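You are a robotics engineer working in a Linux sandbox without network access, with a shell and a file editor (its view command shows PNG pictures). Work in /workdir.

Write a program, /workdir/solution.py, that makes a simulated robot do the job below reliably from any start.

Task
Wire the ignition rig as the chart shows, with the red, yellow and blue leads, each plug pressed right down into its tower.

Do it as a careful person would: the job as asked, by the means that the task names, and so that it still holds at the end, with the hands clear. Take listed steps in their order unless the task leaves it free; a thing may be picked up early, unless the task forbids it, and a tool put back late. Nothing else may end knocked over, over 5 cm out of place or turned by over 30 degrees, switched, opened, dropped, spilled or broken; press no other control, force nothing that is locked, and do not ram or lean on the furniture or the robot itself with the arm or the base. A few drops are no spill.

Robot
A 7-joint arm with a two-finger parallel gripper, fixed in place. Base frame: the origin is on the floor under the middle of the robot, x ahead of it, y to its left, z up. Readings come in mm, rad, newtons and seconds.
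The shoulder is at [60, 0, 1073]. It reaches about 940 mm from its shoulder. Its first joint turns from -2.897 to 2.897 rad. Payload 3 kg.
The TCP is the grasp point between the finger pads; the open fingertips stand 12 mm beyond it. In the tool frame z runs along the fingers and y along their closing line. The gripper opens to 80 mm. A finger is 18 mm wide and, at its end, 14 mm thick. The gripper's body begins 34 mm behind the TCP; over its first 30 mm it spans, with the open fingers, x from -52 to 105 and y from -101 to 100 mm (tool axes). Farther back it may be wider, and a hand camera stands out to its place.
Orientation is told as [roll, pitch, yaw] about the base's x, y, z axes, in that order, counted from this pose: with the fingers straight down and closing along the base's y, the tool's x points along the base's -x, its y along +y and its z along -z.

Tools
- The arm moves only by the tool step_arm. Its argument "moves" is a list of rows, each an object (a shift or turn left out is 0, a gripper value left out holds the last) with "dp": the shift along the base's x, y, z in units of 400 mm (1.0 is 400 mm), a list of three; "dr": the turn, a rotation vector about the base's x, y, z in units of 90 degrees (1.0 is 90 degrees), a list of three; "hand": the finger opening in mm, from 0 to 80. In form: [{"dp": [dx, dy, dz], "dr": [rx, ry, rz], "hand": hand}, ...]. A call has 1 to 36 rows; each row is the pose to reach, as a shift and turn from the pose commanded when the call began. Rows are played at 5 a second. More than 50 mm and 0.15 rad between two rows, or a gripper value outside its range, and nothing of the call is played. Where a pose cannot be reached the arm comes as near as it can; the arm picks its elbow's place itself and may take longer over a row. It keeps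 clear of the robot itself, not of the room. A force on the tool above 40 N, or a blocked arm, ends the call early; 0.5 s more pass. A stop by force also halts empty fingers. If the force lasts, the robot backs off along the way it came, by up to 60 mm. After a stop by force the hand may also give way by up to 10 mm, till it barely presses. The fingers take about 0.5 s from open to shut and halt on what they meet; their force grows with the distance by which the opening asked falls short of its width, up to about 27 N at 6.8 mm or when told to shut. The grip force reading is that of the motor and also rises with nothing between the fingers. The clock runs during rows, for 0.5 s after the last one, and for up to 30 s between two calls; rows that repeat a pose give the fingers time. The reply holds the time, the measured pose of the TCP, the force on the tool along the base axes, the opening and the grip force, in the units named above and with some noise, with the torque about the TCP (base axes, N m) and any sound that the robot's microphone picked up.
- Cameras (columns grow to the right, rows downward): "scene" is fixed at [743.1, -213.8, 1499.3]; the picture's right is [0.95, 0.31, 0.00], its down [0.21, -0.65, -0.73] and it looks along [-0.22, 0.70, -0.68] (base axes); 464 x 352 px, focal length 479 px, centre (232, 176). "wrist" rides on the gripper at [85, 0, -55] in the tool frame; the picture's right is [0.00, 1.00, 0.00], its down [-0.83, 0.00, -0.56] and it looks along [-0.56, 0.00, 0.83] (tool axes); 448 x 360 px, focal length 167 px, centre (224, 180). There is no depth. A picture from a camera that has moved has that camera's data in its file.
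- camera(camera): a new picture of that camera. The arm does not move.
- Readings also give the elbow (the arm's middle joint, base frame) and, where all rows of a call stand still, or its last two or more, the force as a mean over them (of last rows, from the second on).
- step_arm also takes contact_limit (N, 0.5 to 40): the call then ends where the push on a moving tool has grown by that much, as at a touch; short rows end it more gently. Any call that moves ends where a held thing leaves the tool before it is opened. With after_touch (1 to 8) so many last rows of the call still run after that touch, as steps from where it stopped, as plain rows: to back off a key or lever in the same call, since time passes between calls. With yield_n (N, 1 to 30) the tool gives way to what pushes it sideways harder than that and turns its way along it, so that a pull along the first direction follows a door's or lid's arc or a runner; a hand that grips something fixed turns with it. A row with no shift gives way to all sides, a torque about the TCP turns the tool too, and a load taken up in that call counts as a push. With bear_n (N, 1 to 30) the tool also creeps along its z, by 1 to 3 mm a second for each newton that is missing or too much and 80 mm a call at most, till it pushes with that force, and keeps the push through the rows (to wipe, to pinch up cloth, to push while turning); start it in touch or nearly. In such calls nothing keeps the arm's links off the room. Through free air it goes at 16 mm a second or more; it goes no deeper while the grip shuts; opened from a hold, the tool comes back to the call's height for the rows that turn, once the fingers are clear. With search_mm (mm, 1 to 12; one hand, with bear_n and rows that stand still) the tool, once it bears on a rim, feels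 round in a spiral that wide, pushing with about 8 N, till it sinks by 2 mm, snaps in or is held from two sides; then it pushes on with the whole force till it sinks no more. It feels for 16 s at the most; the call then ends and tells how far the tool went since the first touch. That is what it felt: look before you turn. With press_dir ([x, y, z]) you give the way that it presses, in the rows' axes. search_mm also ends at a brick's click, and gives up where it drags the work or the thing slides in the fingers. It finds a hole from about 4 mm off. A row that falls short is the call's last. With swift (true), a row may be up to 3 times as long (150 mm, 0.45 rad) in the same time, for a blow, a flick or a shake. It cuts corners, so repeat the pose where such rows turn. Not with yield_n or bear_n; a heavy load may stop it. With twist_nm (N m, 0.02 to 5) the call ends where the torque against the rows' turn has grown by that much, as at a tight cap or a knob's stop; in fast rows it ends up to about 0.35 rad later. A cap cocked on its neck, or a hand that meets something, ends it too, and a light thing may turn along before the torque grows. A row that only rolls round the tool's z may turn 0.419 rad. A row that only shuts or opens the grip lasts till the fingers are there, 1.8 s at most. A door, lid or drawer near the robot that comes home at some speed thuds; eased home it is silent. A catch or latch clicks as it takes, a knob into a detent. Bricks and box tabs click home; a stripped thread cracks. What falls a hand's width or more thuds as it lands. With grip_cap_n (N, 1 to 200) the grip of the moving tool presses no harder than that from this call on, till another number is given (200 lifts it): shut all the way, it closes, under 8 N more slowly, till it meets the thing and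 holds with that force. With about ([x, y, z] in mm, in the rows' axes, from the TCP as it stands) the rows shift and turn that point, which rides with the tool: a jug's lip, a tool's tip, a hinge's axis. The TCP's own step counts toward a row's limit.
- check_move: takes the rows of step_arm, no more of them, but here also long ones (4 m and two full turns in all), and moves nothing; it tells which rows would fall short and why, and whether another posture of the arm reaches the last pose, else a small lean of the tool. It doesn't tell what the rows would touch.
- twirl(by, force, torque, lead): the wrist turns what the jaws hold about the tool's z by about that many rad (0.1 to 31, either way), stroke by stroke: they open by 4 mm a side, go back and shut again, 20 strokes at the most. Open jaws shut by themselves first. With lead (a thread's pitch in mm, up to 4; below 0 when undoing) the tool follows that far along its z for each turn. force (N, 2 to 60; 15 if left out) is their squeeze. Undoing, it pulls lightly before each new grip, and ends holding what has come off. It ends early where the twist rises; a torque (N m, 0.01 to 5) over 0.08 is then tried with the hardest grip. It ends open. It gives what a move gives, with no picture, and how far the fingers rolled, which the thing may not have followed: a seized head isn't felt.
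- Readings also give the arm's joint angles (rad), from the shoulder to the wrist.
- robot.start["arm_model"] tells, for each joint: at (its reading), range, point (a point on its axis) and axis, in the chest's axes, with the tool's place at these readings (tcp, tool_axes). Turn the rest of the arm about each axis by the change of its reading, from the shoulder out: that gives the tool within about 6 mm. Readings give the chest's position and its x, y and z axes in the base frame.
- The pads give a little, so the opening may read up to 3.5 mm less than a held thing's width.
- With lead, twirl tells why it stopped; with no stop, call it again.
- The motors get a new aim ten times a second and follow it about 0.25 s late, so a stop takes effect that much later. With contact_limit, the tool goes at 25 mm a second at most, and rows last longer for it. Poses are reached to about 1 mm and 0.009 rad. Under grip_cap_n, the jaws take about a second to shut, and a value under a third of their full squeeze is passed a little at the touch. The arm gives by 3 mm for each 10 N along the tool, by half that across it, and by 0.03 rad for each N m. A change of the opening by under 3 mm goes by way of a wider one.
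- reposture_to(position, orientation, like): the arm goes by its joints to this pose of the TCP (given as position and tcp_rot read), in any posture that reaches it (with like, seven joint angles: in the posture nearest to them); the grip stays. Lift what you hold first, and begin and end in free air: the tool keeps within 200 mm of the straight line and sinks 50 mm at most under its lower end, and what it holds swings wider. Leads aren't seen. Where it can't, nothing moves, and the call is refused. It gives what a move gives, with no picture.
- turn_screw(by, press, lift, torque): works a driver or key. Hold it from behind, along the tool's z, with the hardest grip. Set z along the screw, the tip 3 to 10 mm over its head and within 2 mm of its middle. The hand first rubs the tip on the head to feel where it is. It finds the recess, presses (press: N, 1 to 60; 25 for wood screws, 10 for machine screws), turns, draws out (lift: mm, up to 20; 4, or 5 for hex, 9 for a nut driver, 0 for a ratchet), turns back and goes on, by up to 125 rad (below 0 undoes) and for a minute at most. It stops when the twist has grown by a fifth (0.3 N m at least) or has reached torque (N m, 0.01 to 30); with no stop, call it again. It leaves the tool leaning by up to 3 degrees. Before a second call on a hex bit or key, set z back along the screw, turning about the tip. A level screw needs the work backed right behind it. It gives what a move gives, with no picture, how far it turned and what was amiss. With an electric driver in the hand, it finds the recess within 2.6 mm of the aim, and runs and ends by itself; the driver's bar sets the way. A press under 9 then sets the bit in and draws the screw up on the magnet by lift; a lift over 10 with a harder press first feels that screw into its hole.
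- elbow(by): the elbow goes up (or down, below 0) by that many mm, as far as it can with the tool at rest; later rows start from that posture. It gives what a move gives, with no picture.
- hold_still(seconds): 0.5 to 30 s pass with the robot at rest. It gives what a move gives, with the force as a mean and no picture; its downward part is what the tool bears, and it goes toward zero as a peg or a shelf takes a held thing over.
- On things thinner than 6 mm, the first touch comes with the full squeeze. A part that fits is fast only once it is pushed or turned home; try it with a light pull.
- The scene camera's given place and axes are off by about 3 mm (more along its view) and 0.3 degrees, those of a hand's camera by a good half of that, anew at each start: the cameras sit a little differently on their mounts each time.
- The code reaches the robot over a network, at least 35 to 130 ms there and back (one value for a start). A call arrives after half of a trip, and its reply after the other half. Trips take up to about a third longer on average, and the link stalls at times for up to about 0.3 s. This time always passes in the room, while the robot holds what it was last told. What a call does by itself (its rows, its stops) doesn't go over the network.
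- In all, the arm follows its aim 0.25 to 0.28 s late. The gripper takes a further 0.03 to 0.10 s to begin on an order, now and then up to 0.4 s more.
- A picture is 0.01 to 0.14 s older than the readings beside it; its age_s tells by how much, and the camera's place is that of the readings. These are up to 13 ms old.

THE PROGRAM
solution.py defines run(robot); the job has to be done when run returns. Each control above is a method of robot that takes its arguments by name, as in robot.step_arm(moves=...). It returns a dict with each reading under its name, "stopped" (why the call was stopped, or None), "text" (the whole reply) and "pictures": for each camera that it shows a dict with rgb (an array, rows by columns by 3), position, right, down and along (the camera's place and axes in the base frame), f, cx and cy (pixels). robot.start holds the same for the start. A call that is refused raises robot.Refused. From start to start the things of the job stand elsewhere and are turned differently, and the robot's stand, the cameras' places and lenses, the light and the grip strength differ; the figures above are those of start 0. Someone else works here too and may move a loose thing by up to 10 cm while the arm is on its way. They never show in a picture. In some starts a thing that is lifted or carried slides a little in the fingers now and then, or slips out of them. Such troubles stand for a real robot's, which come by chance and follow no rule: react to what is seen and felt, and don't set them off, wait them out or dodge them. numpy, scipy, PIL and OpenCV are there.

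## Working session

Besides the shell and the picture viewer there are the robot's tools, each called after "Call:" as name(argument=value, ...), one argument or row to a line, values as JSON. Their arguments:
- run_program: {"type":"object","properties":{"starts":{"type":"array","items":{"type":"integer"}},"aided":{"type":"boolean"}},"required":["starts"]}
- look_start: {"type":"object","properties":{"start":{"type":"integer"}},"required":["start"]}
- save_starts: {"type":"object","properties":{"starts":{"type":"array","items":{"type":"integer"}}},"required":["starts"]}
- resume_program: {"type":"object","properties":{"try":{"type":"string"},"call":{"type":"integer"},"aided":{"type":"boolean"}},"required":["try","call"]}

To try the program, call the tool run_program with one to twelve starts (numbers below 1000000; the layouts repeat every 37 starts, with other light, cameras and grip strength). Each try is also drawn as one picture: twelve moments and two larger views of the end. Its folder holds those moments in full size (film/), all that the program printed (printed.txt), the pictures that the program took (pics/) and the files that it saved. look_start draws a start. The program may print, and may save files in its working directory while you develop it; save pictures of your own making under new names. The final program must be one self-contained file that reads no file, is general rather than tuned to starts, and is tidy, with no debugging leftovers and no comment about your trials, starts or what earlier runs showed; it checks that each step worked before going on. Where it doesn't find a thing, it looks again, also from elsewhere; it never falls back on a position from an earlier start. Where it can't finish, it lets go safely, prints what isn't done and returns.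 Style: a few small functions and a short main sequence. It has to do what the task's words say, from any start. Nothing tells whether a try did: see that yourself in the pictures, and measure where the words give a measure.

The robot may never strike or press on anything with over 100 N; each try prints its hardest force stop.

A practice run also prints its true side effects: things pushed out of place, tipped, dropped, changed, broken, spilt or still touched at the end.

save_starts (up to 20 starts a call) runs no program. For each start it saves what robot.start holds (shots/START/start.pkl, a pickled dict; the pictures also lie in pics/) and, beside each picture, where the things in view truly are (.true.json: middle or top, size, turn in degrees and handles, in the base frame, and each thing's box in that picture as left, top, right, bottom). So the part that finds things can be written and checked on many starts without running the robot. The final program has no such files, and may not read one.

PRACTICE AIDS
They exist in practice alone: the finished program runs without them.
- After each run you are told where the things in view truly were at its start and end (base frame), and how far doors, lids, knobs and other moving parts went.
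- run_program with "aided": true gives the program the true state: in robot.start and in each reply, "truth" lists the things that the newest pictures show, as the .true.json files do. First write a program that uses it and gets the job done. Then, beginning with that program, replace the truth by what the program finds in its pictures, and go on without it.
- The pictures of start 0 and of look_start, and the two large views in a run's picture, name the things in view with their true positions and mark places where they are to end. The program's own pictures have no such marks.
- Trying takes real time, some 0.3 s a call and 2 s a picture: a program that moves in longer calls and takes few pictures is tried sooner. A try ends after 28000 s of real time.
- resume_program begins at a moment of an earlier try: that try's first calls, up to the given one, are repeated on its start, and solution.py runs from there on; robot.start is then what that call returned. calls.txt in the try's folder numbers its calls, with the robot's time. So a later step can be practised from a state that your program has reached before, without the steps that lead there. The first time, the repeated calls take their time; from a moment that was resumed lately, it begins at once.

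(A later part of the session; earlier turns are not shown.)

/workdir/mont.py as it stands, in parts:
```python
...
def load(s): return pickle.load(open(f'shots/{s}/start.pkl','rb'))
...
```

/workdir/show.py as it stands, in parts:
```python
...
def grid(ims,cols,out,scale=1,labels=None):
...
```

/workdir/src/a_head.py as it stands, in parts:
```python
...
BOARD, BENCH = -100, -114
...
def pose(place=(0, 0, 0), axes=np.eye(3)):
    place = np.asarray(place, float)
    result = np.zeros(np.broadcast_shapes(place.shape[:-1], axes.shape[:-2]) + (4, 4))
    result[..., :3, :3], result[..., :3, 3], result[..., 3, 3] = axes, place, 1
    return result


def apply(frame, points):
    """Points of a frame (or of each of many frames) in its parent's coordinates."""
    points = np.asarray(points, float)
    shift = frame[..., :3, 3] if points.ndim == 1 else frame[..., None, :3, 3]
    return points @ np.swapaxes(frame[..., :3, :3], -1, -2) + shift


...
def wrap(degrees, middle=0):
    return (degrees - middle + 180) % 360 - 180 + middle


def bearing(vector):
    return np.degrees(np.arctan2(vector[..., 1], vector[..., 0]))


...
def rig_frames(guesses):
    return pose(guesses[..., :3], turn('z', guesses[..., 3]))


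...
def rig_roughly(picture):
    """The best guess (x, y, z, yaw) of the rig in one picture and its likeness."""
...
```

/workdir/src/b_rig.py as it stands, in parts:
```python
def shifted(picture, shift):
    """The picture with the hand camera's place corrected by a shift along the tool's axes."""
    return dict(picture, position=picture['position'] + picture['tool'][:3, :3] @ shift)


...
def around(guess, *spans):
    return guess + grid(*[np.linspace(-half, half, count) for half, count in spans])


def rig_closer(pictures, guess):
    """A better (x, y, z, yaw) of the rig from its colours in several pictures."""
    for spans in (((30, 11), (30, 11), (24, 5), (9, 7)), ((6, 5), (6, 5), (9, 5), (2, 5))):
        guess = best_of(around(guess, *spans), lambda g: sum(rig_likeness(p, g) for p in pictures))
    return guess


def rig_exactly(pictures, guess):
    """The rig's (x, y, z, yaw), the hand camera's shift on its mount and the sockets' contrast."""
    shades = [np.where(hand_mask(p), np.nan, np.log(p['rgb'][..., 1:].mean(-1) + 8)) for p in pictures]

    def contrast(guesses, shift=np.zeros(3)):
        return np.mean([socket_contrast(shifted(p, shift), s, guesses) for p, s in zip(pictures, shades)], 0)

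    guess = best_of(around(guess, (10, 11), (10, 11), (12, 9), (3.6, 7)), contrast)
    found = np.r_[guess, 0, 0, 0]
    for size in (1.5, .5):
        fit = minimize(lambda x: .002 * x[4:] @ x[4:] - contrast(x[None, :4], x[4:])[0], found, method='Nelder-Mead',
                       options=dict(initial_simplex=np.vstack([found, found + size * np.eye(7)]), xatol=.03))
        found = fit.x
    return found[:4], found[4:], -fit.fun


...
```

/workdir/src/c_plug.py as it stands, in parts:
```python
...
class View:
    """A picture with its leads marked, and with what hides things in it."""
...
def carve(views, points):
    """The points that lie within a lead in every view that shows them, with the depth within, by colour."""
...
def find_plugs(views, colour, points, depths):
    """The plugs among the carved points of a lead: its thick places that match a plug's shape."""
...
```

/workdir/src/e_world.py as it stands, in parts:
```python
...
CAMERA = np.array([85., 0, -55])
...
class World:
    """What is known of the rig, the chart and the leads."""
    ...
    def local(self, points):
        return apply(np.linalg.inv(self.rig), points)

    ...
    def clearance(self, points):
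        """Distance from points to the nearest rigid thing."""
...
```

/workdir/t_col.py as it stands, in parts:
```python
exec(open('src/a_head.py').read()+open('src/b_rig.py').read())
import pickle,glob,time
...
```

```bash
cd /workdir; cat src/c_plug.py
```

```text
# ---------------------------------------------------------------- finding the leads

COLOURS = ('red', 'yellow', 'blue')
BOOT_LENGTH, PIN_LENGTH, OUTLET_HEIGHT = 34, 14, 26
# Cylinders of a plug: (middle, axis, half length, radius).
BOOT = ((0, 0, 17), 2, 17, 8)
OUTLET = ((8.5, 0, OUTLET_HEIGHT), 0, 8.5, 5)
CABLE_END = ((20, 0, OUTLET_HEIGHT), 0, 6, 3)
PIN = ((0, 0, -7), 2, 7, 4)


def outline_gap(points, solid):
    """Horizontal distance from points (rig frame) to a solid's outline, below zero within it."""
    x, y, length, width, corner, _ = solid
    a, b = abs(points[..., 0] - x) - length + corner, abs(points[..., 1] - y) - width + corner
    return np.hypot(np.maximum(a, 0), np.maximum(b, 0)) + np.minimum(np.maximum(a, b), 0) - corner


def relief():
    """Height of the solids over a 1 mm raster from (-400, -250) to (400, 100) of the rig's frame."""
    cells = grid(np.arange(-400, 401), np.arange(-250, 101))
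    return np.max([np.where(outline_gap(cells, s) < .5, s[5], BENCH) for s in SOLIDS], 0).reshape(801, 351)


RELIEF = relief()


def pixel_rays(picture, column, row):
    x, y = (column + .5 - picture['cx']) / picture['f'], (row + .5 - picture['cy']) / picture['f']
    rays = picture['along'] + x[..., None] * picture['right'] + y[..., None] * picture['down']
    return rays / np.linalg.norm(rays, axis=-1, keepdims=True)


def ground_seen(picture, rig):
    """For each pixel, the height (rig frame) at which its ray meets the rig, the board or the bench."""
    height, width = picture['rgb'].shape[:2]
    row, column = np.mgrid[.5:height:2, .5:width:2]
    rays, eye = pixel_rays(picture, column, row) @ rig[:3, :3], apply(np.linalg.inv(rig), picture['position'])
    slope = rays[..., :2] / np.minimum(rays[..., 2:], -.01)
    ground = np.full(row.shape, BENCH, np.float32)
    for z in np.arange(BENCH + 2, min(1, eye[2]), 2):
        cell = np.clip(eye[:2] + slope * (z - eye[2]) + (400.5, 250.5), 0, (800, 350)).astype(int)
        ground[RELIEF[cell[..., 0], cell[..., 1]] >= z] = z
    return cv2.resize(ground, (width, height), interpolation=cv2.INTER_NEAREST)


def white_balance(pictures, rig):
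    """Gains that take out the colour cast, judged by the wood of the board."""
    wood = np.vstack([p['rgb'][(ground_seen(p, rig) == BOARD) & ~hand_mask(p) & (p['rgb'].max(-1) < 250)]
                      for p in pictures]) + 1.
    return np.array([1.18, 1, .71]) / np.median(wood / wood[:, 1:2], 0)


def lead_masks(rgb, gains):
    """For each colour of lead, how much of each pixel it covers."""
    def square(size):
        return np.ones((size, size), np.uint8)

    smooth = cv2.GaussianBlur(rgb.astype(np.float32), (0, 0), .6)
    r, g, b = np.moveaxis(smooth * gains.astype(np.float32), -1, 0)
    yellowness = (2 * g - r - b) / (g + 10)
    around = cv2.blur(cv2.morphologyEx(yellowness, cv2.MORPH_OPEN, square(41)), (15, 15))
    yellow = (yellowness > np.maximum(.27, around + .15)) & (r > .85 * g) & (g > 1.35 * b + 8)
    glare = (smooth[..., 1] > 246) & (smooth[..., 2] < 225) & (cv2.dilate(yellow.astype(np.uint8), square(11)) > 0)
    masks = {}
    for colour, core, level in (('red', r + 6 > 2.25 * (g + 6), r - 1.9 * g),
                                ('yellow', yellow | glare, np.where(glare, 40, 1.75 * g - r - b)),
                                ('blue', b + 6 > 1.8 * (r + 6), b - 1.55 * r)):
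        core = cv2.morphologyEx(core.astype(np.uint8), cv2.MORPH_OPEN, square(2), anchor=(0, 0))
        core = np.roll(core, (1, 1), (0, 1))
        high = np.maximum(cv2.dilate(level, square(5)), 5)
        low = np.minimum(cv2.erode(level, square(5)), -.3 * high)
        share = np.clip(((level - low) / (high - low) - .5) * 1.5 + .5, 0, 1)
        masks[colour] = np.maximum(share * cv2.dilate(core, square(5)), cv2.erode(core, square(3)))
    return masks


class View:
    """A picture with its leads marked, and with what hides things in it."""

    def __init__(self, picture, rig, gains):
        self.picture = picture
        self.cover = lead_masks(picture['rgb'], gains)
        self.ground = cv2.dilate(ground_seen(picture, rig), np.ones((3, 3))) + rig[2, 3]
        self.ground[hand_mask(picture)] = np.inf
        self.inside, self.screened = {}, {}
        for colour, cover in self.cover.items():
            mask = cv2.resize(cover, None, fx=3, fy=3) > .5
            inward, outward = (cv2.distanceTransform(m.astype(np.uint8), cv2.DIST_L2, 5) for m in (mask, ~mask))
            self.inside[colour] = np.where(mask, inward - .5, .5 - outward)[1::3, 1::3] / 3
            others = np.max([c for name, c in self.cover.items() if name != colour], 0)
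            self.screened[colour] = (cv2.dilate(others, np.ones((3, 3))) > .5) & (cover < .5)

    def depth_within(self, points, colours):
        """How far (mm) within each colour's outline the points appear; nan where they are hidden."""
        column, row, depth = project(self.picture, points)
        height, width = self.ground.shape
        i, j = np.clip(row + .5, 0, height - 1).astype(int), np.clip(column + .5, 0, width - 1).astype(int)
        seen = (i > 0) & (j > 0) & (i < height - 1) & (j < width - 1) & (points[..., 2] > self.ground[i, j])
        scale = np.linalg.norm(points - self.picture['position'], axis=-1)
        scale = depth * np.sqrt(depth / scale) / self.picture['f']
        return np.array([np.where(seen & ~self.screened[c][i, j], self.inside[c][i, j] * scale, np.nan)
                         for c in colours], np.float32)


def carve(views, points):
    """The points that lie within a lead in every view that shows them, with the depth within, by colour."""
    least = np.full((len(COLOURS), len(points)), np.inf, np.float32)
    count = np.zeros(least.shape, int)
    for view in views:
        within = view.depth_within(points, COLOURS)
        least, count = np.fmin(least, within), count + np.isfinite(within)
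        keep = (least > -1).any(0)
        points, least, count = points[keep], least[:, keep], count[:, keep]
    keep = (least > -1) & (count >= min(3, len(views) - 1))
    return {colour: (points[k], depth[k]) for colour, k, depth in zip(COLOURS, keep, least)}


def cylinder_cover(eye, rays, cylinder, blur):
    """How far rays from the eye (plug frame) are covered by one of the plug's cylinders."""
    middle, axis, half, radius = cylinder
    offset = np.asarray(middle) - eye
    depth = rays @ offset
    sine = np.sqrt(np.maximum(1 - rays[:, axis] ** 2, 1e-6))
    along = abs(offset[axis] - depth * rays[:, axis]) / sine
    across = np.sqrt(np.maximum(offset @ offset - depth ** 2 - along ** 2, 0))
    cos, sin = ring(1, 24)[:7, :2].T[..., None]
    gap = ((along - half * sine) * cos + across * sin - radius * np.sqrt(1 - (sine * cos) ** 2)).max(0)
    return .5 - .5 * np.tanh(gap / blur)


class Silhouettes:
    """The pixels around a plug in some views, to be matched by the plug's shape."""

    def __init__(self, views, colour, middle):
        self.parts = []
        for view in views:
            picture = view.picture
            column, row, depth = project(picture, middle)
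            size = depth / picture['f']
            stride = 2 if size < .75 else 1
            rows, columns = np.mgrid[0:view.ground.shape[0]:stride, 0:view.ground.shape[1]:stride]
            near = (abs(rows - row) < 60 / size) & (abs(columns - column) < 60 / size)
            rows, columns = rows[near], columns[near]
            rays, offset = pixel_rays(picture, columns, rows), middle - picture['position']
            keep = ((np.linalg.norm(np.cross(rays, offset), axis=1) < 32) & (view.ground[rows, columns] < middle[2])
                    & ~view.screened[colour][rows, columns])
            if keep.sum() > 50:
                weight = min(size * stride, 1.5) / 20
                self.parts.append((picture['position'], rays[keep], view.cover[colour][rows, columns][keep], size, weight))

    def drawn(self, plug):
        inverse = np.linalg.inv(plug)
        for place, rays, _, size, _ in self.parts:
            eye, rays = apply(inverse, place), rays @ plug[:3, :3]
            cover = np.max([cylinder_cover(eye, rays, c, .9 * size) for c in (BOOT, OUTLET, CABLE_END)], 0)
            yield cover * (1 - cylinder_cover(eye, rays, PIN, .9 * size)) if eye[2] < 0 else cover

    def misfit(self, plug):
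        """Colour that the shape leaves over counts less than colour that it lacks: it may be cable."""
        return np.concatenate([np.zeros(0)] + [weight * (drawn - seen) * np.where(drawn > seen, 1, .7) for drawn, (
            _, _, seen, _, weight) in zip(self.drawn(plug), self.parts)])

    def overlaps(self, plug):
        """Per view, the share of the shape that shows the plug's colour (nan if little of it is seen)."""
        return np.array([(drawn * seen).sum() / (drawn ** 2).sum() if drawn.sum() * weight ** 2 > .2 else np.nan
                         for drawn, (_, _, seen, _, weight) in zip(self.drawn(plug), self.parts)])

    def fit(self, plug, stiffness=.002, rounds=15):
        """The plug's pose that matches best near the given one, and what is left unmatched."""
        def moved(x):
            return plug @ pose((0, 0, 17)) @ pose(x[:3], Rotation.from_rotvec(x[3:] / 20).as_matrix()) @ pose((0, 0, -17))

        fit = least_squares(lambda x: np.r_[self.misfit(moved(x)), stiffness * x], np.zeros(6), max_nfev=rounds,
                            diff_step=1e-3, x_scale=2, ftol=3e-3, method='lm' if False else 'trf')
        return moved(fit.x), fit.cost


def plug_guesses(views, colour, places):
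    """Distinct poses, with the boot's middle at one of the places, that fit into the colour's outlines."""
    def within(points):
        depths = np.array([view.depth_within(points, [colour])[0] for view in views])
        return np.where(np.isfinite(depths), depths, 9)

    def lack(points, radius):
        return np.clip(radius - within(points), 0, 7).mean(0)

    k = np.arange(160) + .5
    axes = turn('z', k * 137.508) @ turn('y', np.degrees(np.arccos(1 - k / 80)))
    boots = (pose(places)[:, None] @ pose(axes=axes) @ pose((0, 0, -17))).reshape(-1, 4, 4)
    cost = lack(apply(boots, [(0, 0, 7), (0, 0, 17), (0, 0, 27)]), 7.5).sum(1)
    cost += .3 * np.clip(within(apply(boots, [(0, 0, -7), (0, 0, 41)])).min(0) + 1, 0, 6).sum(1)
    best = np.argsort(cost)[:400]
    plugs = (boots[best, None] @ pose(axes=turn('z', np.arange(0, 360, 15)))).reshape(-1, 4, 4)
    outlet = apply(plugs, [(x, 0, OUTLET_HEIGHT) for x in (12, 19, 26)])
    cost = np.repeat(cost[best], 24) + lack(outlet, np.array([5, 3, 2.5])) @ (1, .7, .4)
    guesses = []
    for plug in plugs[np.argsort(cost)[:3000]]:
        if all(np.trace(plug[:3, :3].T @ g[:3, :3]) < 2.4 for g in guesses):
            guesses.append(plug)
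            if len(guesses) == 5:
                break
    return guesses


def middle_of(plug):
    return apply(plug, (0, 0, BOOT_LENGTH / 2))


def find_plugs(views, colour, points, depths):
    """The plugs among the carved points of a lead: its thick places that match a plug's shape."""
    points, depths = points[depths > 3.5], depths[depths > 3.5]
    found = []
    for _ in range(4):
        if not len(points):
            break
        peak = points[depths.argmax()]
        distance = np.linalg.norm(points - peak, axis=1)
        near = np.flatnonzero(distance < 20)
        places = points[near[np.argsort(-depths[near])[:30]]]
        pixels = Silhouettes(views, colour, places.mean(0))
        guesses = plug_guesses(views, colour, (places[:, None] + grid([-1, 1], [-1, 1], [0])).reshape(-1, 3))
        plug, cost = min((pixels.fit(guess, rounds=8) for guess in guesses), key=lambda fit: fit[1])
        plug, cost = pixels.fit(plug)
        found.append((plug, cost, pixels.overlaps(plug), depths.max()))
        keep = (distance > 12) & (np.linalg.norm(points - middle_of(plug), axis=1) > 22)
        points, depths = points[keep], depths[keep]
    return found
```

```bash
cd /workdir; cat src/d_arm.py src/e_world.py src/x_collect.py
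```

```text
# ---------------------------------------------------------------- the arm

class Trouble(Exception):
    """A step did not work out."""


def split(axes):
    """A tool's orientation as a lean (rotation vector) after a yaw about the vertical."""
    z = axes[..., :, 2]
    across = np.cross((0, 0, -1), z)
    size = np.linalg.norm(across, axis=-1, keepdims=True)
    lean = across / np.maximum(size, 1e-9) * np.arctan2(size, -z[..., 2:])
    return lean, bearing((Rotation.from_rotvec(-lean).as_matrix() @ axes @ DOWN)[..., :, 0])


def wrist_yaw(tool):
    """The tool's yaw, unwrapped so that it can be interpolated within the last joint's range."""
    return wrap(split(tool[..., :3, :3])[1], bearing(apply(tool, (0, 0, -207)) - SHOULDER) + 45)


def strain(tool):
    """Zero where the arm reaches a pose with ease, above one where it can't."""
    flange = apply(tool, (0, 0, -207)) - SHOULDER
    along = (flange * tool[..., :3, 2]).sum(-1)
    stretch = np.hypot(np.sqrt((flange ** 2).sum(-1) - along ** 2) - 88, along)
    twist = abs(wrist_yaw(tool) - bearing(flange) - 45)
    return np.maximum.reduce([(stretch - 680) / 32, (300 - stretch) / 50, (twist - 130) / 25, 0 * twist])


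def between(start, end, step):
    """Poses from start (left out) to end, at most step mm and step / 3 rad per 100 apart."""
    ends = np.array([[*t[:3, 3], *split(t[:3, :3])[0], wrist_yaw(t)] for t in (start, end)])
    change = ends[1] - ends[0]
    angle = np.linalg.norm(change[3:6]) + np.radians(abs(change[6]))
    count = int(max(np.linalg.norm(change[:3]) / step, angle / min(.13, step * .006))) + 1
    rows = np.linspace(*ends, count + 1)[1:]
    return list(pose(rows[:, :3], Rotation.from_rotvec(rows[:, 3:6]).as_matrix() @ turn('z', rows[:, 6]) @ DOWN))


def raised(tool, height):
    return pose((0, 0, height)) @ tool


class Arm:
    """Moves the tool through absolute poses and keeps the newest readings."""

    def __init__(self, robot):
        self.robot, self.reading = robot, robot.start
        self.aim = self.tool
        self.camera_shift = np.zeros(3)

    @property
    def tool(self):
        axes = Rotation.from_euler('xyz', self.reading['tcp_rot']).as_matrix() @ DOWN
        return pose(self.reading['position'], axes)

    def rows(self, poses):
        return [{'dp': ((p[:3, 3] - self.aim[:3, 3]) / 400).tolist(),
                 'dr': (Rotation.from_matrix(p[:3, :3] @ self.aim[:3, :3].T).as_rotvec() / (np.pi / 2)).tolist()}
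                for p in poses]

    def route(self, goals, step):
        poses = [self.aim]
        for goal in goals:
            poses += between(poses[-1], goal, step)
        return poses[1:]

    def play(self, poses, hand=None, **options):
        """One call of step_arm; true if it ran to its end."""
        rows = [row if hand is None else dict(row, hand=hand) for row in self.rows(poses)]
        self.reading = self.robot.step_arm(moves=rows, **options)
        astray = np.linalg.norm(self.tool[:3, 3] - poses[-1][:3, 3]) > 5
        self.aim = self.tool if self.reading['stopped'] or astray else poses[-1]
        return not self.reading['stopped']

    def move(self, *goals, step=40, **options):
        poses = self.route(goals, step)
        return all(self.play(poses[i:i + 36], **options) for i in range(0, len(poses), 36))

    def picture(self):
        picture = self.robot.camera(camera='wrist')['pictures']['wrist']
        return shifted(dict(picture, tool=self.tool, opening=self.reading['gripper_width']), self.camera_shift)


# ---------------------------------------------------------------- the workplace

CAMERA = np.array([85., 0, -55])


def hand_points(opening):
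    """Points on the fingers and, with some room to spare, on the hand and the wrist (tool frame)."""
    finger = np.vstack([grid([-9, 0, 9], opening / 2 + np.array([0, 7, 14 + max(0, -4 - z) * .4]), [z])
                        for z in (12, 4, -4, -13, -22)])
    return np.vstack([finger, finger * (1, -1, 1),
                      grid([-23, 0, 23], np.linspace(-102, 102, 15), [-31]),
                      grid([-30, 30], np.linspace(-105, 105, 11), [-60, -95]),
                      grid([-40, -56], [-20, 0, 20], [-38, -62, -86]),
                      grid([55, 80, 95, 110], [-16, 16], [-84]), grid([78, 94, 110], [-16, 0, 16], [-46, -62]),
                      grid([-30, 45], [-92], [-105, -145]),
                      *[ring(60, 8, z) for z in (-125, -180, -240)]])


class World:
    """What is known of the rig, the chart and the leads."""

    def __init__(self, rig):
        self.rig, self.chart, self.gains = rig, None, None
        self.leads = {colour: np.zeros((0, 3)) for colour in COLOURS}
        self.seated = {}

    def local(self, points):
        return apply(np.linalg.inv(self.rig), points)

    def socket(self, tower, outlet=0):
        """The pose of a plug pressed into a tower, its outlet turned so in the rig's frame."""
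        return self.rig @ pose((TOWERS[tower], 0, 0), turn('z', outlet))

    def solids(self):
        plugs = [(*self.local(apply(plug, (x, 0, 0)))[:2], r, r, r, top) for plug in self.seated.values()
                 for x, r, top in ((0, 8, BOOT_LENGTH), (12, 5, OUTLET_HEIGHT + 5))]
        return np.vstack([SOLIDS, np.reshape(plugs, (-1, 6))]).astype(np.float32)

    def clearance(self, points):
        """Distance from points to the nearest rigid thing."""
        local = self.local(points).astype(np.float32)
        least = local[..., 2] - BENCH
        for solid in self.solids():
            side, above = outline_gap(local, solid), local[..., 2] - solid[5]
            least = np.minimum(least, np.hypot(np.maximum(side, 0), np.maximum(above, 0))
                               + np.minimum(np.maximum(side, above), 0))
        if self.chart is not None:
            beyond = abs(apply(np.linalg.inv(self.chart), points) - (0, 148, -100)) - (210, 150, 100)
            least = np.minimum(least, np.linalg.norm(np.maximum(beyond, 0), axis=-1) - 8)
        return least

    def hand_clearance(self, tools, opening):
        return self.clearance(apply(tools, hand_points(opening))).min(-1)

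    def lead_points(self, colours=COLOURS):
        return np.vstack([self.leads[colour] for colour in colours])


def crowding(tools, opening, points, spare=0):
    """How many of the points lie in the way of the fingers, and of the hand, coming in along the tool's z."""
    x, y, z = np.moveaxis(apply(np.linalg.inv(tools).astype(np.float32), points), -1, 0)
    y, z = abs(y) - spare, z - spare
    fingers = (abs(x) < 10 + spare) & (y < opening / 2 + 15) & (z < 13) & (z > -34)
    hand = ((abs(x) < 22 + spare) & (y < 101) & (z < -33)) | ((abs(x - 27) < 80 + spare) & (y < 18) & (z < -42))
    return fingers.sum(-1), hand.sum(-1)


def travel(arm, world, goal, hand=80):
    """Takes the empty hand to a pose, over whatever is in the way."""
    low = min(arm.aim[2, 3], goal[2, 3])
    for height in np.arange(low, max(low, world.rig[2, 3] + 130) + 30, 30):
        goals = [raised(t, max(0, height - t[2, 3])) for t in (arm.aim, goal)] + [goal]
        level = np.array(between(goals[0], goals[1], 20))
        if (world.hand_clearance(level, 80).min() > 20
                and not np.any(crowding(level, 80, world.lead_points(), spare=12))):
            break
    if not (arm.move(goals[0], step=30) and arm.move(goals[1], hand=hand) and arm.move(goal, step=25)):
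        raise Trouble('the hand met something on its way')


def viewpoints(world, target, count, nearest, lowest, slant=30):
    """Tool poses from which the hand camera sees the target from well spread directions."""
    yaw, lean, distance = grid(np.arange(-96, 193, 24), [0, 15, 30], nearest + np.arange(0, 180, 20)).T
    axes = turn('z', bearing(target - SHOULDER)) @ turn('y', -lean) @ turn('z', yaw) @ DOWN
    sight = axes @ turn('y', -slant)[:, 2]
    tools = pose(target - sight * distance[:, None] - axes @ CAMERA, axes)
    usable = ((strain(tools) < .6) & (world.local(tools[:, :3, 3])[:, 2] > lowest)
              & (world.hand_clearance(tools, 80) > 22)
              & ~np.any(crowding(tools, 80, world.lead_points(), spare=15), 0))
    blocked = world.clearance(target - sight[:, None] * np.arange(25, 150, 8)[:, None]).min(1) < 8
    merit = np.where(usable, -.2 * distance - .3 * lean - 60 * blocked - .03 * abs(yaw - 30), -np.inf)
    chosen, apart = [], np.full(len(tools), 55.)
    while len(chosen) < count and np.isfinite(merit).any():
        best = (merit + apart).argmax()
        chosen.append(tools[best])
        apart = np.minimum(apart, np.degrees(np.arccos(np.minimum(sight @ sight[best], 1))))
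        merit[apart < 8] = -np.inf
    return chosen


def look_from(arm, world, tools):
    """Pictures from these poses, visited in one sweep of the wrist."""
    tools = sorted(tools, key=wrist_yaw)
    if tools and abs(wrist_yaw(tools[-1]) - wrist_yaw(arm.aim)) < abs(wrist_yaw(tools[0]) - wrist_yaw(arm.aim)):
        tools.reverse()
    pictures = []
    for tool in tools:
        travel(arm, world, tool)
        arm.play([arm.aim])
        pictures.append(arm.picture())
    return pictures


def find_rig(arm):
    """Finds the rig and the chart, and calibrates the hand camera on the sockets."""
    scene = arm.robot.camera(camera='scene')['pictures']['scene']
    guess, likeness = rig_roughly(scene)
    world = World(rig_frames(guess))
    pictures = []
    for x in sorted((-170, 170), key=lambda x: np.linalg.norm(apply(world.rig, (x, 0, 0)) - arm.aim[:3, 3])):
        pictures += look_from(arm, world, viewpoints(world, apply(world.rig, (x, -20, BOARD)), 1, 330, 170, 22))
    guess = rig_closer(pictures, guess)
    world.rig = rig_frames(guess)
    world.chart = chart_frames(world.rig, find_chart(pictures + [scene], world.rig))
    close = look_from(arm, world, viewpoints(world, world.rig[:3, 3], 4, 135, 55, 18))
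    guess, arm.camera_shift, contrast = rig_exactly(close, guess)
    world.rig = rig_frames(guess)
    world.gains = white_balance(pictures + close, world.rig)
    return world, contrast


def survey(arm, world, target, nearest, lowest, reach, count=4):
    """Views of a place, and the carved points of each lead within reach of it."""
    pictures = look_from(arm, world, viewpoints(world, target, count, nearest, lowest))
    views = [View(picture, world.rig, world.gains) for picture in pictures]
    span = np.arange(-reach, reach + 1, 3.5)
    points = apply(world.rig, grid(span, span, np.arange(BENCH + 3, 70, 3.5)) + world.local(target) * (1, 1, 0))
    carved = {}
    for colour, (points, depths) in carve(views, points).items():
        free = world.clearance(points) > 1
        carved[colour] = points[free], depths[free]
    return views, carved

def run(robot):
    import pickle
    arm=Arm(robot); log=[]; T=[]
    cam=robot.camera
    class Rb:
        start=robot.start
        def __getattr__(s,n): return getattr(robot,n)
        def camera(s,camera):
            r=cam(camera=camera); T.extend(r.get('truth',[])); return r
    arm.robot=Rb()
    world,c=find_rig(arm); print(c,arm.camera_shift)
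    for k,f in enumerate(((-250,0,-80),(0,-130,-80),(250,0,-80))):
        col=COLOURS[k]
        views,carved=survey(arm,world,apply(world.rig,f),260,100,240)
        log.append(dict(col=col,kind='wide',pics=[v.picture for v in views],target=apply(world.rig,f),truth=T[-60:]))
        world.leads={c:carved[c][0][carved[c][1]>0] for c in COLOURS}
        for plug,cost,ov,d in find_plugs(views,col,*carved[col])[:2]:
            views,_=survey(arm,world,middle_of(plug),150,-60,20,3)
            log.append(dict(col=col,kind='close',pics=[v.picture for v in views],target=middle_of(plug),truth=T[-40:]))
    pickle.dump(dict(log=log,world=world.__dict__,c=c,shift=arm.camera_shift,truth=T),open('log.pkl','wb'))
```

```bash
cd /workdir; cat show.py; cat t_plug.py; ls runs/009_start0 runs/009_start0/pics | head -70; cat runs/009_start0/pics/002_wrist.json 2>/dev/null | head -40; cat runs/009_start0/printed.txt; head -30 runs/009_start0/calls.txt
```

```text
import sys,cv2,numpy as np
def grid(ims,cols,out,scale=1,labels=None):
    ims=[cv2.resize(i,None,fx=scale,fy=scale,interpolation=cv2.INTER_CUBIC) if scale!=1 else i.copy() for i in ims]
    h=max(i.shape[0] for i in ims); w=max(i.shape[1] for i in ims)
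    rows=-(-len(ims)//cols); G=np.zeros((rows*h,cols*w,3),np.uint8)
    for k,i in enumerate(ims):
        if i.ndim==2: i=np.dstack([i]*3)
        i=np.ascontiguousarray(i)
        if labels: cv2.putText(i,str(labels[k]),(3,16),0,0.55,(255,255,0),2)
        G[k//cols*h:k//cols*h+i.shape[0],k%cols*w:k%cols*w+i.shape[1]]=i
    cv2.imwrite(out,G[:,:,::-1])
if __name__=='__main__':
    cols,scale=int(sys.argv[1]),float(sys.argv[2])
    grid([cv2.imread(f)[:,:,::-1] for f in sys.argv[3:]],cols,'/workdir/v/a.png',scale,[f.split('/')[-1][:9] for f in sys.argv[3:]])
exec(''.join(open(f'src/{n}.py').read() for n in('a_head','b_rig','c_plug')))
import pickle,glob,time,sys
from show import grid as G
np.set_printoptions(precision=2,suppress=True,linewidth=200)
R=pickle.load(open('rigs.pkl','rb')); ims=[]
def cmp(plug,truth,col):
    c=apply(plug,(4.5,0,10)); T=[t for t in truth if t['name']==col+' plug']
    t=min(T,key=lambda t:np.linalg.norm(c-t['centre']))
    return (c-t['centre']).round(1), round(wrap(bearing(plug[:3,0])-t['yaw'])), round(np.degrees(np.arccos(plug[2,2]))-t['tilt']), t['tilt']
for f,(g,sh,ch) in R.items():
    if len(sys.argv)>1 and f[14:-8] not in sys.argv[1:]: continue
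    D=pickle.load(open(f,'rb')); truth=[t for l in D['log'] for t in l['truth']]
    r=[t for t in truth if t['name']=='ignition rig'][0]; rig=rig_frames(np.r_[r['centre'][:2],854.5,r['yaw']])
    gains=white_balance(D['log'][3:7],rig)
    for k,col in enumerate(COLOURS):
        t=time.time()
        V=[View(p,rig,gains) for p in D['log'] if p['tag']==k]; t1=time.time()
        pts=grid(np.arange(-230,231,4)+(k-1)*250,np.arange(-260,200,4),np.arange(BENCH+4,-30,4))
        C=carve(V,apply(rig,pts)); t2=time.time()
        for plug,cost,ov,d in find_plugs(V,col,*C[col]):
            print(f[14:-8],col[:3],*cmp(plug,truth,col),round(cost,2),ov,round(d,1))
print('%.1f %.1f %.1f'%(t1-t,t2-t1,time.time()-t2))
runs/009_start0:
calls.txt
film
film.png
log.pkl
pics
printed.txt
solution.py

runs/009_start0/pics:
000_scene.json
000_scene.png
000_wrist.json
000_wrist.png
001_scene.json
001_scene.png
007_wrist.json
007_wrist.png
012_wrist.json
012_wrist.png
019_wrist.json
019_wrist.png
025_wrist.json
025_wrist.png
031_wrist.json
031_wrist.png
037_wrist.json
037_wrist.png
043_wrist.json
043_wrist.png
049_wrist.json
049_wrist.png
055_wrist.json
055_wrist.png
061_wrist.json
061_wrist.png
068_wrist.json
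068_wrist.png
074_wrist.json
074_wrist.png
080_wrist.json
080_wrist.png
086_wrist.json
086_wrist.png
092_wrist.json
092_wrist.png
098_wrist.json
098_wrist.png
104_wrist.json
104_wrist.png
110_wrist.json
110_wrist.png
116_wrist.json
116_wrist.png
122_wrist.json
122_wrist.png
128_wrist.json
128_wrist.png
134_wrist.json
134_wrist.png
139_wrist.json
139_wrist.png
145_wrist.json
145_wrist.png
151_wrist.json
151_wrist.png
157_wrist.json
157_wrist.png
162_wrist.json
162_wrist.png
0.18890390848790473 [-0.32812212 -0.19077079  1.15744392]
1 0.1 s camera
2 1.6 s step_arm
3 3.8 s step_arm
4 4.7 s step_arm
5 5.5 s step_arm
6 5.6 s camera
7 6.5 s step_arm
8 8.8 s step_arm
9 9.6 s step_arm
10 10.4 s step_arm
11 10.6 s camera
12 12.3 s step_arm
13 15.9 s step_arm
14 16.8 s step_arm
15 17.6 s step_arm
16 17.7 s camera
17 18.6 s step_arm
18 21.4 s step_arm
19 22.3 s step_arm
20 23.1 s step_arm
21 23.3 s camera
22 24.1 s step_arm
23 27.0 s step_arm
24 27.8 s step_arm
25 28.6 s step_arm
26 28.8 s camera
27 29.6 s step_arm
28 34.3 s step_arm
29 35.1 s step_arm
30 36.0 s step_arm
```

```bash
cd /workdir; cat > lib.py <<'E'
import glob
_src=''.join(open(f).read() for f in sorted(glob.glob('/workdir/src/[a-h]_*.py')))
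exec(compile(_src,'all','exec'))
E
python3 - <<'E'
import pickle,numpy as np
from lib import *
for s in (0,4,10,22,30,35):
    d=pickle.load(open(f'runs/009_start{s}/log.pkl','rb'))
    r=d['world']['rig']
    print(s,r[:3,3].round(1),bearing(r[:3,0]).round(1),d['shift'].round(2),round(d['c'],2))
    if s==0: print({t['name'] for t in d['truth']})
    print([t for t in d['truth'] if 'rig' in t['name']][:1])
E
```

```text
0 [607.4 447.7 847.3] -45.4 [-0.33 -0.19  1.16] 0.19
{'ignition rig', 'yellow plug', 'wiring chart', 'ear defenders', 'yellow lead', 'red plug', 'ignition board', 'enamel mug', 'spray can', 'blue lead', 'blue plug', 'red lead'}
[{'name': 'ignition rig', 'centre': [608.0, 446.0, 804.0], 'size': [310.0, 110.0, 100.0], 'yaw': -49.0, 'tilt': 0, 'foot_top_z': [754.0, 854.0]}]
4 [533.2 447.5 836.1] -36.8 [-0.46 -0.24  0.26] 0.14
[{'name': 'ignition rig', 'centre': [543.0, 444.0, 804.0], 'size': [310.0, 110.0, 100.0], 'yaw': -41.0, 'tilt': 0, 'foot_top_z': [754.0, 854.0]}]
10 [606.8 452.6 841.4] -42.1 [0.19 1.05 0.16] 0.13
[{'name': 'ignition rig', 'centre': [604.0, 449.0, 804.0], 'size': [310.0, 110.0, 100.0], 'yaw': -45.0, 'tilt': 0, 'foot_top_z': [754.0, 854.0]}]
22 [522.2 527.3 854.8] -44.6 [-0.38 -0.28  1.3 ] 0.64
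[{'name': 'ignition rig', 'centre': [522.0, 528.0, 804.0], 'size': [310.0, 110.0, 100.0], 'yaw': -45.0, 'tilt': 0, 'foot_top_z': [754.0, 854.0]}]
30 [537.  383.9 854.7] -41.4 [ 0.64 -1.98  0.27] 0.77
[{'name': 'ignition rig', 'centre': [537.0, 383.0, 804.0], 'size': [310.0, 110.0, 100.0], 'yaw': -41.0, 'tilt': 0, 'foot_top_z': [754.0, 854.0]}]
35 [281.7 611.  845.3] -3.4 [-0.61 -0.91 -0.15] 0.09
[{'name': 'ignition rig', 'centre': [282.0, 601.0, 804.0], 'size': [310.0, 110.0, 100.0], 'yaw': -2.0, 'tilt': 0, 'foot_top_z': [754.0, 854.0]}]
```

```bash
cd /workdir; cat runs/009_start0/pics/007_wrist.json | tr -d ' \n'; echo; cat > t_rig3.py <<'E'
from lib import *
import pickle,json,glob,time
np.set_printoptions(precision=1,suppress=True,linewidth=200)
def load(f):
    j=json.load(open(f[:-3]+'json'))
    p={k:(np.array(v) if isinstance(v,list) else v) for k,v in j.items()}
    p['rgb']=cv2.imread(f)[:,:,::-1].copy()
    return p
if __name__=='__main__':
    p=load('runs/009_start0/pics/007_wrist.png'); print({k:v for k,v in p.items() if k!='rgb'})
E
python3 t_rig3.py; python3 show.py 3 1 runs/009_start4/pics/0{07,12,19,25,31,37}_wrist.png 2>/dev/null || ls runs/009_start4/pics | head -20
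```

```text
{"position":[606.7,194.9,1100.2],"right":[-0.7573,0.6531,0.0007],"down":[0.5399,0.6256,0.5633],"along":[0.3674,0.427,-0.8263],"f":167.2,"cx":224.0,"cy":180.0,"age_s":0.029}
{'position': array([ 606.7,  194.9, 1100.2]), 'right': array([-0.8,  0.7,  0. ]), 'down': array([0.5, 0.6, 0.6]), 'along': array([ 0.4,  0.4, -0.8]), 'f': 167.2, 'cx': 224.0, 'cy': 180.0, 'age_s': 0.029}
000_scene.json
000_scene.png
000_wrist.json
000_wrist.png
001_scene.json
001_scene.png
007_wrist.json
007_wrist.png
012_wrist.json
012_wrist.png
018_wrist.json
018_wrist.png
024_wrist.json
024_wrist.png
030_wrist.json
030_wrist.png
037_wrist.json
037_wrist.png
043_wrist.json
043_wrist.png
```

```bash
cd /workdir; cat > t_rig3.py <<'E'
from lib import *
import pickle,json,glob,time
np.set_printoptions(precision=1,suppress=True,linewidth=200)
def load(f):
    j=json.load(open(f[:-3]+'json'))
    p={k:(np.array(v) if isinstance(v,list) else v) for k,v in j.items()}
    p['rgb']=cv2.imread(f)[:,:,::-1].copy()
    if 'wrist' in f:
        C=np.array([[0,1,0],[-.83,0,-.56],[-.56,0,.83]]); C/=np.linalg.norm(C,axis=1)[:,None]
        A=np.array([p['right'],p['down'],p['along']]).T@C
        p['tool']=pose(p['position']-A@CAMERA,A); p['opening']=80
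    return p
if __name__=='__main__':
  for s in (0,4,10,22,30,35):
    fs=sorted(glob.glob(f'runs/009_start{s}/pics/*wrist.png'))[1:7]
    P=[load(f) for f in fs]; sc=load(f'runs/009_start{s}/pics/001_scene.png')
    d=pickle.load(open(f'runs/009_start{s}/log.pkl','rb')); r=[t for t in d['truth'] if 'rig' in t['name']][0]; tr=np.r_[r['centre'][:2],854.5,r['yaw']]
    g,l=rig_roughly(sc); e=lambda g:np.r_[g[:3]-tr[:3],wrap(g[3]-tr[3])]
    g2=rig_closer(P[:2],g); g3=rig_closer(P[:2]+[sc],g); g4=rig_closer(P+[sc],g);g5=rig_closer(P[2:],g)
    print(s,e(g),e(g2),e(g3),e(g4),e(g5))
E
python3 t_rig3.py; python3 show.py 3 1 $(ls runs/009_start4/pics/*wrist.png | sed -n 2,7p)
```

```text
0 [ 1.4  1.1  0.5 -3. ] [  1.4   4.1 -16.    4. ] [ 4.4  4.1 -7.   2. ] [ -1.6   7.1 -11.5   3. ] [ -4.6  10.1 -16.    1. ]
4 [ 12.9 -16.7   0.5  -1. ] [ -2.1  13.3 -19.    1. ] [ -2.1  13.3 -19.    1. ] [ -5.1  10.3 -14.5   0. ] [-11.1   1.3 -19.    1. ]
10 [8.7 1.1 0.5 0. ] [  2.7  13.1 -23.5   1. ] [ 5.7  4.1 -2.5 -1. ] [  2.7  10.1 -16.    1. ] [ -0.3  10.1 -14.5  -2. ]
22 [ 1.9 -0.7  0.5  6. ] [  7.9   8.3 -11.5   0. ] [4.9 2.3 0.5 1. ] [ 1.9  8.3 -4.   0. ] [ -7.1   2.3 -11.5  -2. ]
30 [ 0.9 12.3  0.5  1. ] [ 0.9  9.3 -4.  -2. ] [ 0.9  9.3 -4.  -2. ] [3.9 6.3 0.5 0. ] [ -5.1   0.3 -11.5  -2. ]
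35 [20.  -5.   0.5  3. ] [ -1.   16.  -23.5   0. ] [ -1.   13.  -11.5   1. ] [ -7.   4. -16.  -1.] [-10.   4. -16.  -1.]
```

View /workdir/v/a.png

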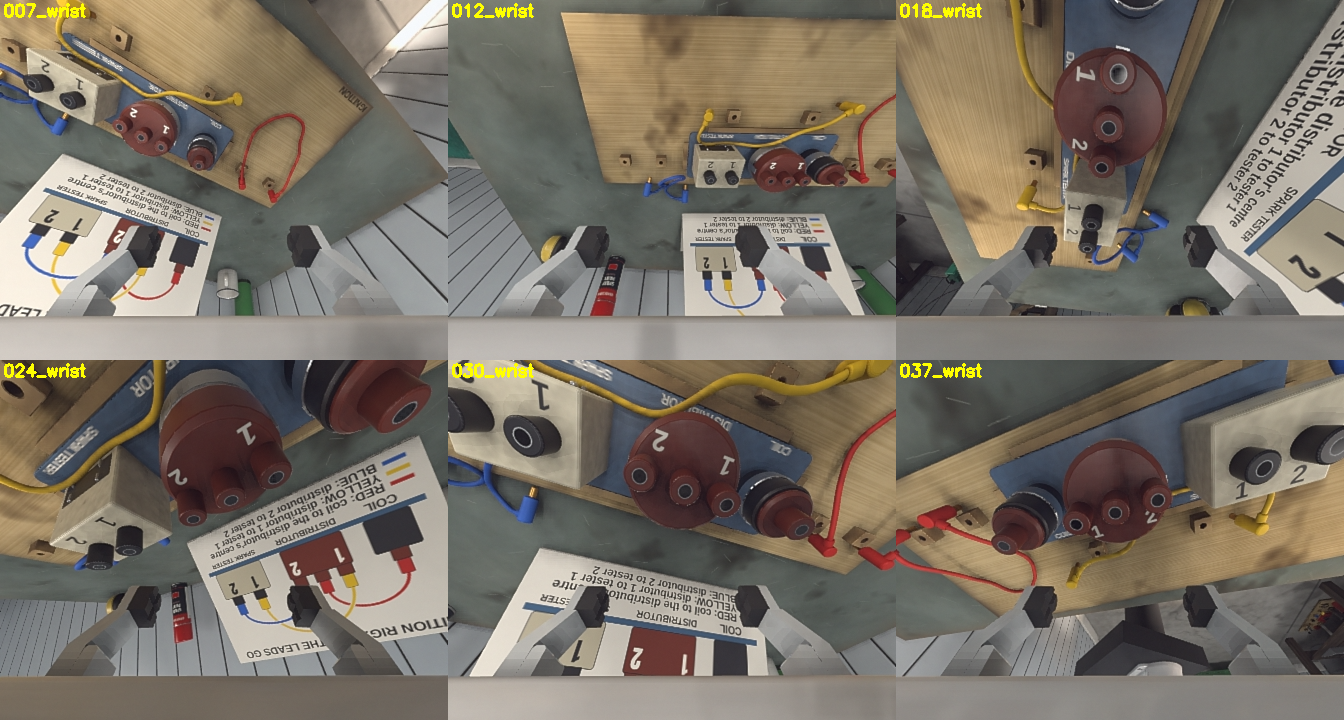

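```bash
cd /workdir; python3 - <<'E'
s=open('src/b_rig.py').read()
s=s.replace("for spans in (((30, 11), (30, 11), (24, 5), (9, 7)), ((6, 5), (6, 5), (9, 5), (2, 5))):","for spans in (((36, 13), (36, 13), (0, 1), (12, 9)), ((6, 5), (6, 5), (0, 1), (2, 5))):")
s=s.replace("around(guess, (10, 11), (10, 11), (12, 9), (3.6, 7))","around(guess, (14, 15), (14, 15), (9, 7), (4.8, 9))")
open('src/b_rig.py','w').write(s)
s=open('t_rig3.py').read()
s=s[:s.index("    g2=rig_closer")]+'''    t=time.time();g2=rig_closer(P[:2]+[sc],g); t1=time.time(); g3,sh,c=rig_exactly(P[2:],g2)
    print(s,e(g),e(g2),e(g3),sh,round(c,2),round(t1-t,1),round(time.time()-t1,1))
    OUT[s]=(g3,sh)
  pickle.dump(OUT,open('rigs9.pkl','wb'))
'''
s=s.replace("if __name__=='__main__':","OUT={}\nif __name__=='__main__':")
open('t_rig3.py','w').write(s)
E
python3 t_rig3.py
```

```text
0 [ 1.4  1.1  0.5 -3. ] [ 1.4  1.1  0.5 -3. ] [-0.3  0.5  1.   0.3] [-3.  -0.3  1.4] 0.63 0.1 2.8
4 [ 12.9 -16.7   0.5  -1. ] [ 6.9 -1.7  0.5  0. ] [-0.5  1.5  0.2  0.3] [ 0.1  0.3 -0.5] 0.67 0.1 2.8
10 [8.7 1.1 0.5 0. ] [5.7 4.1 0.5 0. ] [ 0.7  1.4  0.7 -0.1] [0.5 0.4 0. ] 0.62 0.1 2.9
22 [ 1.9 -0.7  0.5  6. ] [4.9 2.3 0.5 1. ] [ 0.2 -0.7  0.3  0.4] [-0.4 -0.3  1.3] 0.64 0.1 2.7
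30 [ 0.9 12.3  0.5  1. ] [ 0.9  6.3  0.5 -2. ] [ 0.   0.9  0.2 -0.4] [ 0.6 -2.   0.3] 0.77 0.1 2.8
35 [20.  -5.   0.5  3. ] [11.   1.   0.5  4. ] [ 0.5 -1.4  0.7  0.3] [-0.3 -2.2  1.8] 0.54 0.1 2.9
```

```bash
cd /workdir; cat > t_close.py <<'E'
from lib import *
import pickle,glob,time,sys
from show import grid as G
np.set_printoptions(precision=2,suppress=True,linewidth=200)
R=pickle.load(open('rigs9.pkl','rb')); ims=[]
def cmp(plug,truth,col):
    c=apply(plug,(4.5,0,10)); T=[t for t in truth if t['name']==col+' plug']
    t=min(T,key=lambda t:np.linalg.norm(c-t['centre']))
    return (c-t['centre']).round(1), round(wrap(bearing(plug[:3,0])-t['yaw'])), round(np.degrees(np.arccos(plug[2,2]))-t['tilt']), t['tilt']
for s,(g,sh) in R.items():
    if len(sys.argv)>1 and str(s) not in sys.argv[1:]: continue
    D=pickle.load(open(f'runs/009_start{s}/log.pkl','rb')); truth=D['truth']
    W=World(rig_frames(g)); W.gains=D['world']['gains']; W.chart=D['world']['chart']
    for l in D['log']:
        t=time.time(); col=l['col']
        V=[View(shifted(p,sh-D['shift']),W.rig,W.gains) for p in l['pics']]
        reach=240 if l['kind']=='wide' else 35
        span=np.arange(-reach,reach+1,3.5)
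        pts=apply(W.rig, grid(span, span, np.arange(BENCH + 3, 70, 3.5)) + W.local(l['target']) * (1, 1, 0))
        P,d=carve(V,pts)[col]; k=W.clearance(P)>1; t2=time.time()
        for plug,cost,ov,d in find_plugs(V,col,P[k],d[k]):
            print(s,l['kind'],col[:3],*cmp(plug,truth,col),round(cost,2),ov,round(d,1))
    print('%.1f %.1f'%(t2-t,time.time()-t2))
E
python3 t_close.py
```

```text
0 wide red [-1.5  2.8 -6.2] 93 -8 76 0.24 [0.96 0.97 1.   0.96] 7.6
0 wide red [-0.8  1.3 -0.5] 2 -4 73 0.21 [0.97 0.99 0.95 0.95] 7.1
0 close red [-0.9  2.4 -5.6] 61 -3 76 0.36 [0.88 0.94 0.96] 6.6
0 close red [-0.9  0.7  0.3] 1 -3 73 0.16 [0.96 0.97 0.95] 7.5
0 wide yel [-0.9  0.9  0.8] 1 -2 3 0.21 [0.97 0.91 0.86 0.88] 6.0
0 wide yel [-0.9 -0.7  0.7] -1 2 0 0.22 [0.91 0.92 0.97 0.84] 5.7
0 close yel [-0.2 -0.5  0.8] 2 1 3 0.2 [0.82 0.93 0.93] 6.6
0 close yel [-8.7 -2.1 10.6] -29 126 0 0.66 [0.67 0.84 0.83] 6.4
0 wide blu [-0.9  1.1  0.3] -8 -5 45 0.2 [1.   0.98 0.98 0.97] 7.9
0 wide blu [ 0.1  0.8 -0. ] 0 -5 40 0.17 [0.96 0.94 0.93 0.98] 6.5
0 close blu [-1.3 -0.1  1.1] 1 -2 45 0.21 [0.97 1.   1.  ] 7.2
0 close blu [-0.4  0.7  0.8] 1 -2 40 0.12 [0.96 0.96 0.98] 7.2
0.6 1.8
4 wide red [-0.7  1.  -0.6] -1 0 1 0.15 [0.98 0.97 0.95 0.98] 6.4
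4 wide red [ 0.4  0.5 -0.1] 1 -1 3 0.15 [0.98 0.99 0.95 0.96] 6.2
4 close red [ 0.3  0.4 -0.4] 1 0 3 0.12 [0.96 0.96 0.97] 7.4
4 close red [0.6 5.  2.8] -178 35 3 0.25 [0.96 0.86 1.02] 3.5
4 close red [-0.5  0.9 -0.4] 0 0 1 0.12 [0.98 0.97 0.98] 7.8
4 wide yel [ 0.3  1.5 -0.2] 4 0 1 0.19 [0.93 0.93 0.94 0.91] 6.2
4 wide yel [ 0.7  0.4 -0.5] -3 -2 14 0.18 [0.93 0.93 0.97 0.92] 6.2
4 close yel [ 0.5 -0.  -1.1] -2 -3 14 0.13 [0.93 0.93 0.93] 6.2
4 close yel [0.4 0.6 0.2] 2 1 1 0.24 [0.93 0.93 0.74] 5.9
4 wide blu [-0.5  1.3 -0.2] 5 -1 62 0.46 [0.99 1.02 1.   1.  ] 7.8
4 wide blu [-0.3  0.3  0.6] -3 0 58 0.12 [0.99 1.04 1.03 0.99] 7.5
4 wide blu [-23.4  37.  -20.6] 61 4 62 0.63 [0.98 0.97 0.89 0.89] 5.8
4 close blu [ 0.2  0.6 -0.1] 0 -4 58 0.15 [0.98 0.98 0.99] 7.8
4 close blu [ 0.1  0.9 -0.3] 1 -2 62 0.29 [0.98 0.97 0.97] 7.6
0.5 1.4
10 wide red [1.1 1.  1.1] 1 -2 33 0.12 [1.   0.99 0.94 0.94] 7.3
10 wide red [0.9 0.8 1. ] 0 -2 30 0.23 [0.97 0.96 0.94 0.89] 6.3
10 close red [1.  0.5 1.5] -1 -2 33 0.11 [0.96 0.96 0.98] 7.4
10 close red [1.  0.8 1.2] 0 -2 30 0.2 [0.98 0.95 0.95] 7.2
10 wide yel [1.2 1.  2.1] -6 4 102 0.31 [0.96 0.99 0.94 0.97] 6.7
10 wide yel [0.4 1.  1.7] 7 3 121 0.33 [0.84 0.98 0.94 0.91] 5.5
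10 close yel [ 4.1 -1.7 -2. ] -60 5 102 0.48 [0.91 0.96 0.92] 6.8
10 close yel [0.1 0.9 1.5] 5 2 121 0.33 [0.91 0.96 0.86] 7.0
10 wide blu [-0.   1.1  1.1] -1 -3 34 0.19 [0.98 0.98 0.98 0.99] 7.2
10 wide blu [1.2 0.6 0.2] 0 -3 6 0.17 [0.96 0.94 0.96 0.98] 6.9
10 close blu [0.8 0.7 0.5] 0 -1 6 0.13 [0.96 0.94 0.97] 7.4
10 close blu [-0.1  0.8  1. ] 0 -1 34 0.32 [0.98 0.95 0.94] 7.0
0.6 1.6
22 wide red [-0.7 -0.8 -0.4] -1 0 4 0.14 [0.9  0.92 0.92 0.92] 6.9
22 wide red [-0.1 -0.9  0.9] -1 -2 24 0.13 [0.96 0.94 0.95 0.95] 6.6
22 close red [-0.2 -1.1 -0.6] 1 -1 4 0.12 [0.96 0.95 0.94] 7.5
22 close red [ 0.3 -0.4  0.2] -1 -2 24 0.15 [0.98 0.95 0.94] 7.2
22 wide yel [-1.6 -2.8  2.2] 10 -2 66 0.6 [0.99 0.97 0.96 0.92] 6.7
22 wide yel [ 0.4 -1.8  0.5] -2 -2 46 0.24 [0.94 0.92 0.84 0.84] 5.5
22 close yel [ 2.1  9.9 12.9] 62 85 66 0.79 [0.72 0.93 0.72] 5.8
22 close yel [ 1.1 -1.   1.3] -3 -3 46 0.22 [0.93 0.92 0.93] 6.9
22 wide blu [-0.2 -0.9  0.5] -1 -1 20 0.15 [0.97 0.95 0.95 0.96] 7.1
22 wide blu [ 0.5 -0.8  0.1] 1 -1 3 0.13 [0.85 0.95 0.97 0.95] 6.8
22 wide blu [35.7  9.9 -4.5] 93 105 20 0.72 [0.57 0.65 0.59 0.68] 3.8
22 close blu [ 0.1 -1.3 -0.3] -1 0 20 0.31 [0.89 0.95 0.95] 7.1
22 close blu [ 0.1 -0.6  0.3] 1 -1 3 0.13 [0.92 0.93 0.96] 7.1
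0.6 2.2
30 wide red [11.4 10.8  3. ] 124 39 74 0.39 [1.03 1.03 1.01 0.99] 8.7
30 wide red [ 1.1 -0.2  0.4] 1 -4 60 0.12 [0.98 0.97 0.99 0.98] 7.7
30 close red [-0.8  2.7 -2.7] 33 -1 74 0.3 [1.  1.  0.9] 7.5
30 close red [ 0.9  0.2 -0.3] 0 -2 60 0.1 [0.97 0.96 0.99] 7.2
30 wide yel [1.2 1.  0.5] 2 -2 7 0.12 [0.98 0.96 0.98 0.93] 6.7
30 wide yel [-0.1 -1.3  2.1] -4 1 0 0.23 [0.94 0.89 0.96 0.86] 6.1
30 close yel [ 1.   0.9 -0.3] 1 -1 7 0.14 [0.96 0.96 0.97] 7.2
30 close yel [ 0.1 -0.9  0.1] -2 1 0 0.18 [0.94 0.95 0.88] 6.4
30 wide blu [0.3 0.1 1.2] 0 0 1 0.12 [0.94 0.96 0.96 0.94] 7.1
30 wide blu [0.8 0.6 1.2] -1 -3 4 0.13 [0.97 1.   0.97 0.99] 6.3
30 wide blu [-96.3 -30.9  -6.8] 82 98 4 0.26 [1.   1.05 0.93  nan] 4.8
30 close blu [0.3 0.3 0.2] 1 0 1 0.11 [0.96 0.96 0.95] 7.6
30 close blu [ 8.5  2.7 18.3] -174 171 1 0.73 [0.75 0.95 0.81] 3.7
30 close blu [0.4 0.8 0. ] 0 0 4 0.12 [0.97 0.96 0.98] 7.1
0.6 1.6
35 wide red [ 0.2 -0.1  1.4] 0 -2 45 0.14 [0.95 0.93 0.94 0.96] 6.9
35 wide red [ 0.7 -0.2  1.7] 2 -3 44 0.1 [0.97 0.97 0.97 0.95] 6.9
35 close red [0.2 0.4 1.2] -1 -2 45 0.19 [0.98 0.93 0.95] 7.3
35 close red [ 0.7 -0.4  1.3] 1 -2 44 0.13 [0.98 0.96 0.95] 7.4
35 wide yel [-5.5 -3.4 11.9] -49 138 2 0.64 [0.92 0.75 0.73 0.76] 5.9
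35 wide yel [ 0.3 -1.4  2.5] -2 0 4 0.26 [0.85 0.9  0.98 0.88] 5.9
35 close yel [ 0.9 -2.4  0.1] 2 -1 2 0.2 [0.89 0.93 0.87] 6.5
35 close yel [ 0.5 -1.4  1. ] -3 1 4 0.15 [0.91 0.94 0.88] 6.9
35 wide blu [ 1.1 -1.1  0.7] 3 -6 40 0.18 [0.88 0.96 0.96 0.85] 6.8
35 wide blu [ 0.2 -0.1  0.5] 1 2 4 0.2 [0.87 0.86 0.93 0.93] 6.4
35 close blu [ 1.1 -0.8  0.7] 1 -4 40 0.11 [0.94 0.98 0.94] 7.3
35 close blu [ 0.8 -0.1 -0.4] -1 0 4 0.44 [0.96 0.96 0.96] 7.2
0.6 2.6
```

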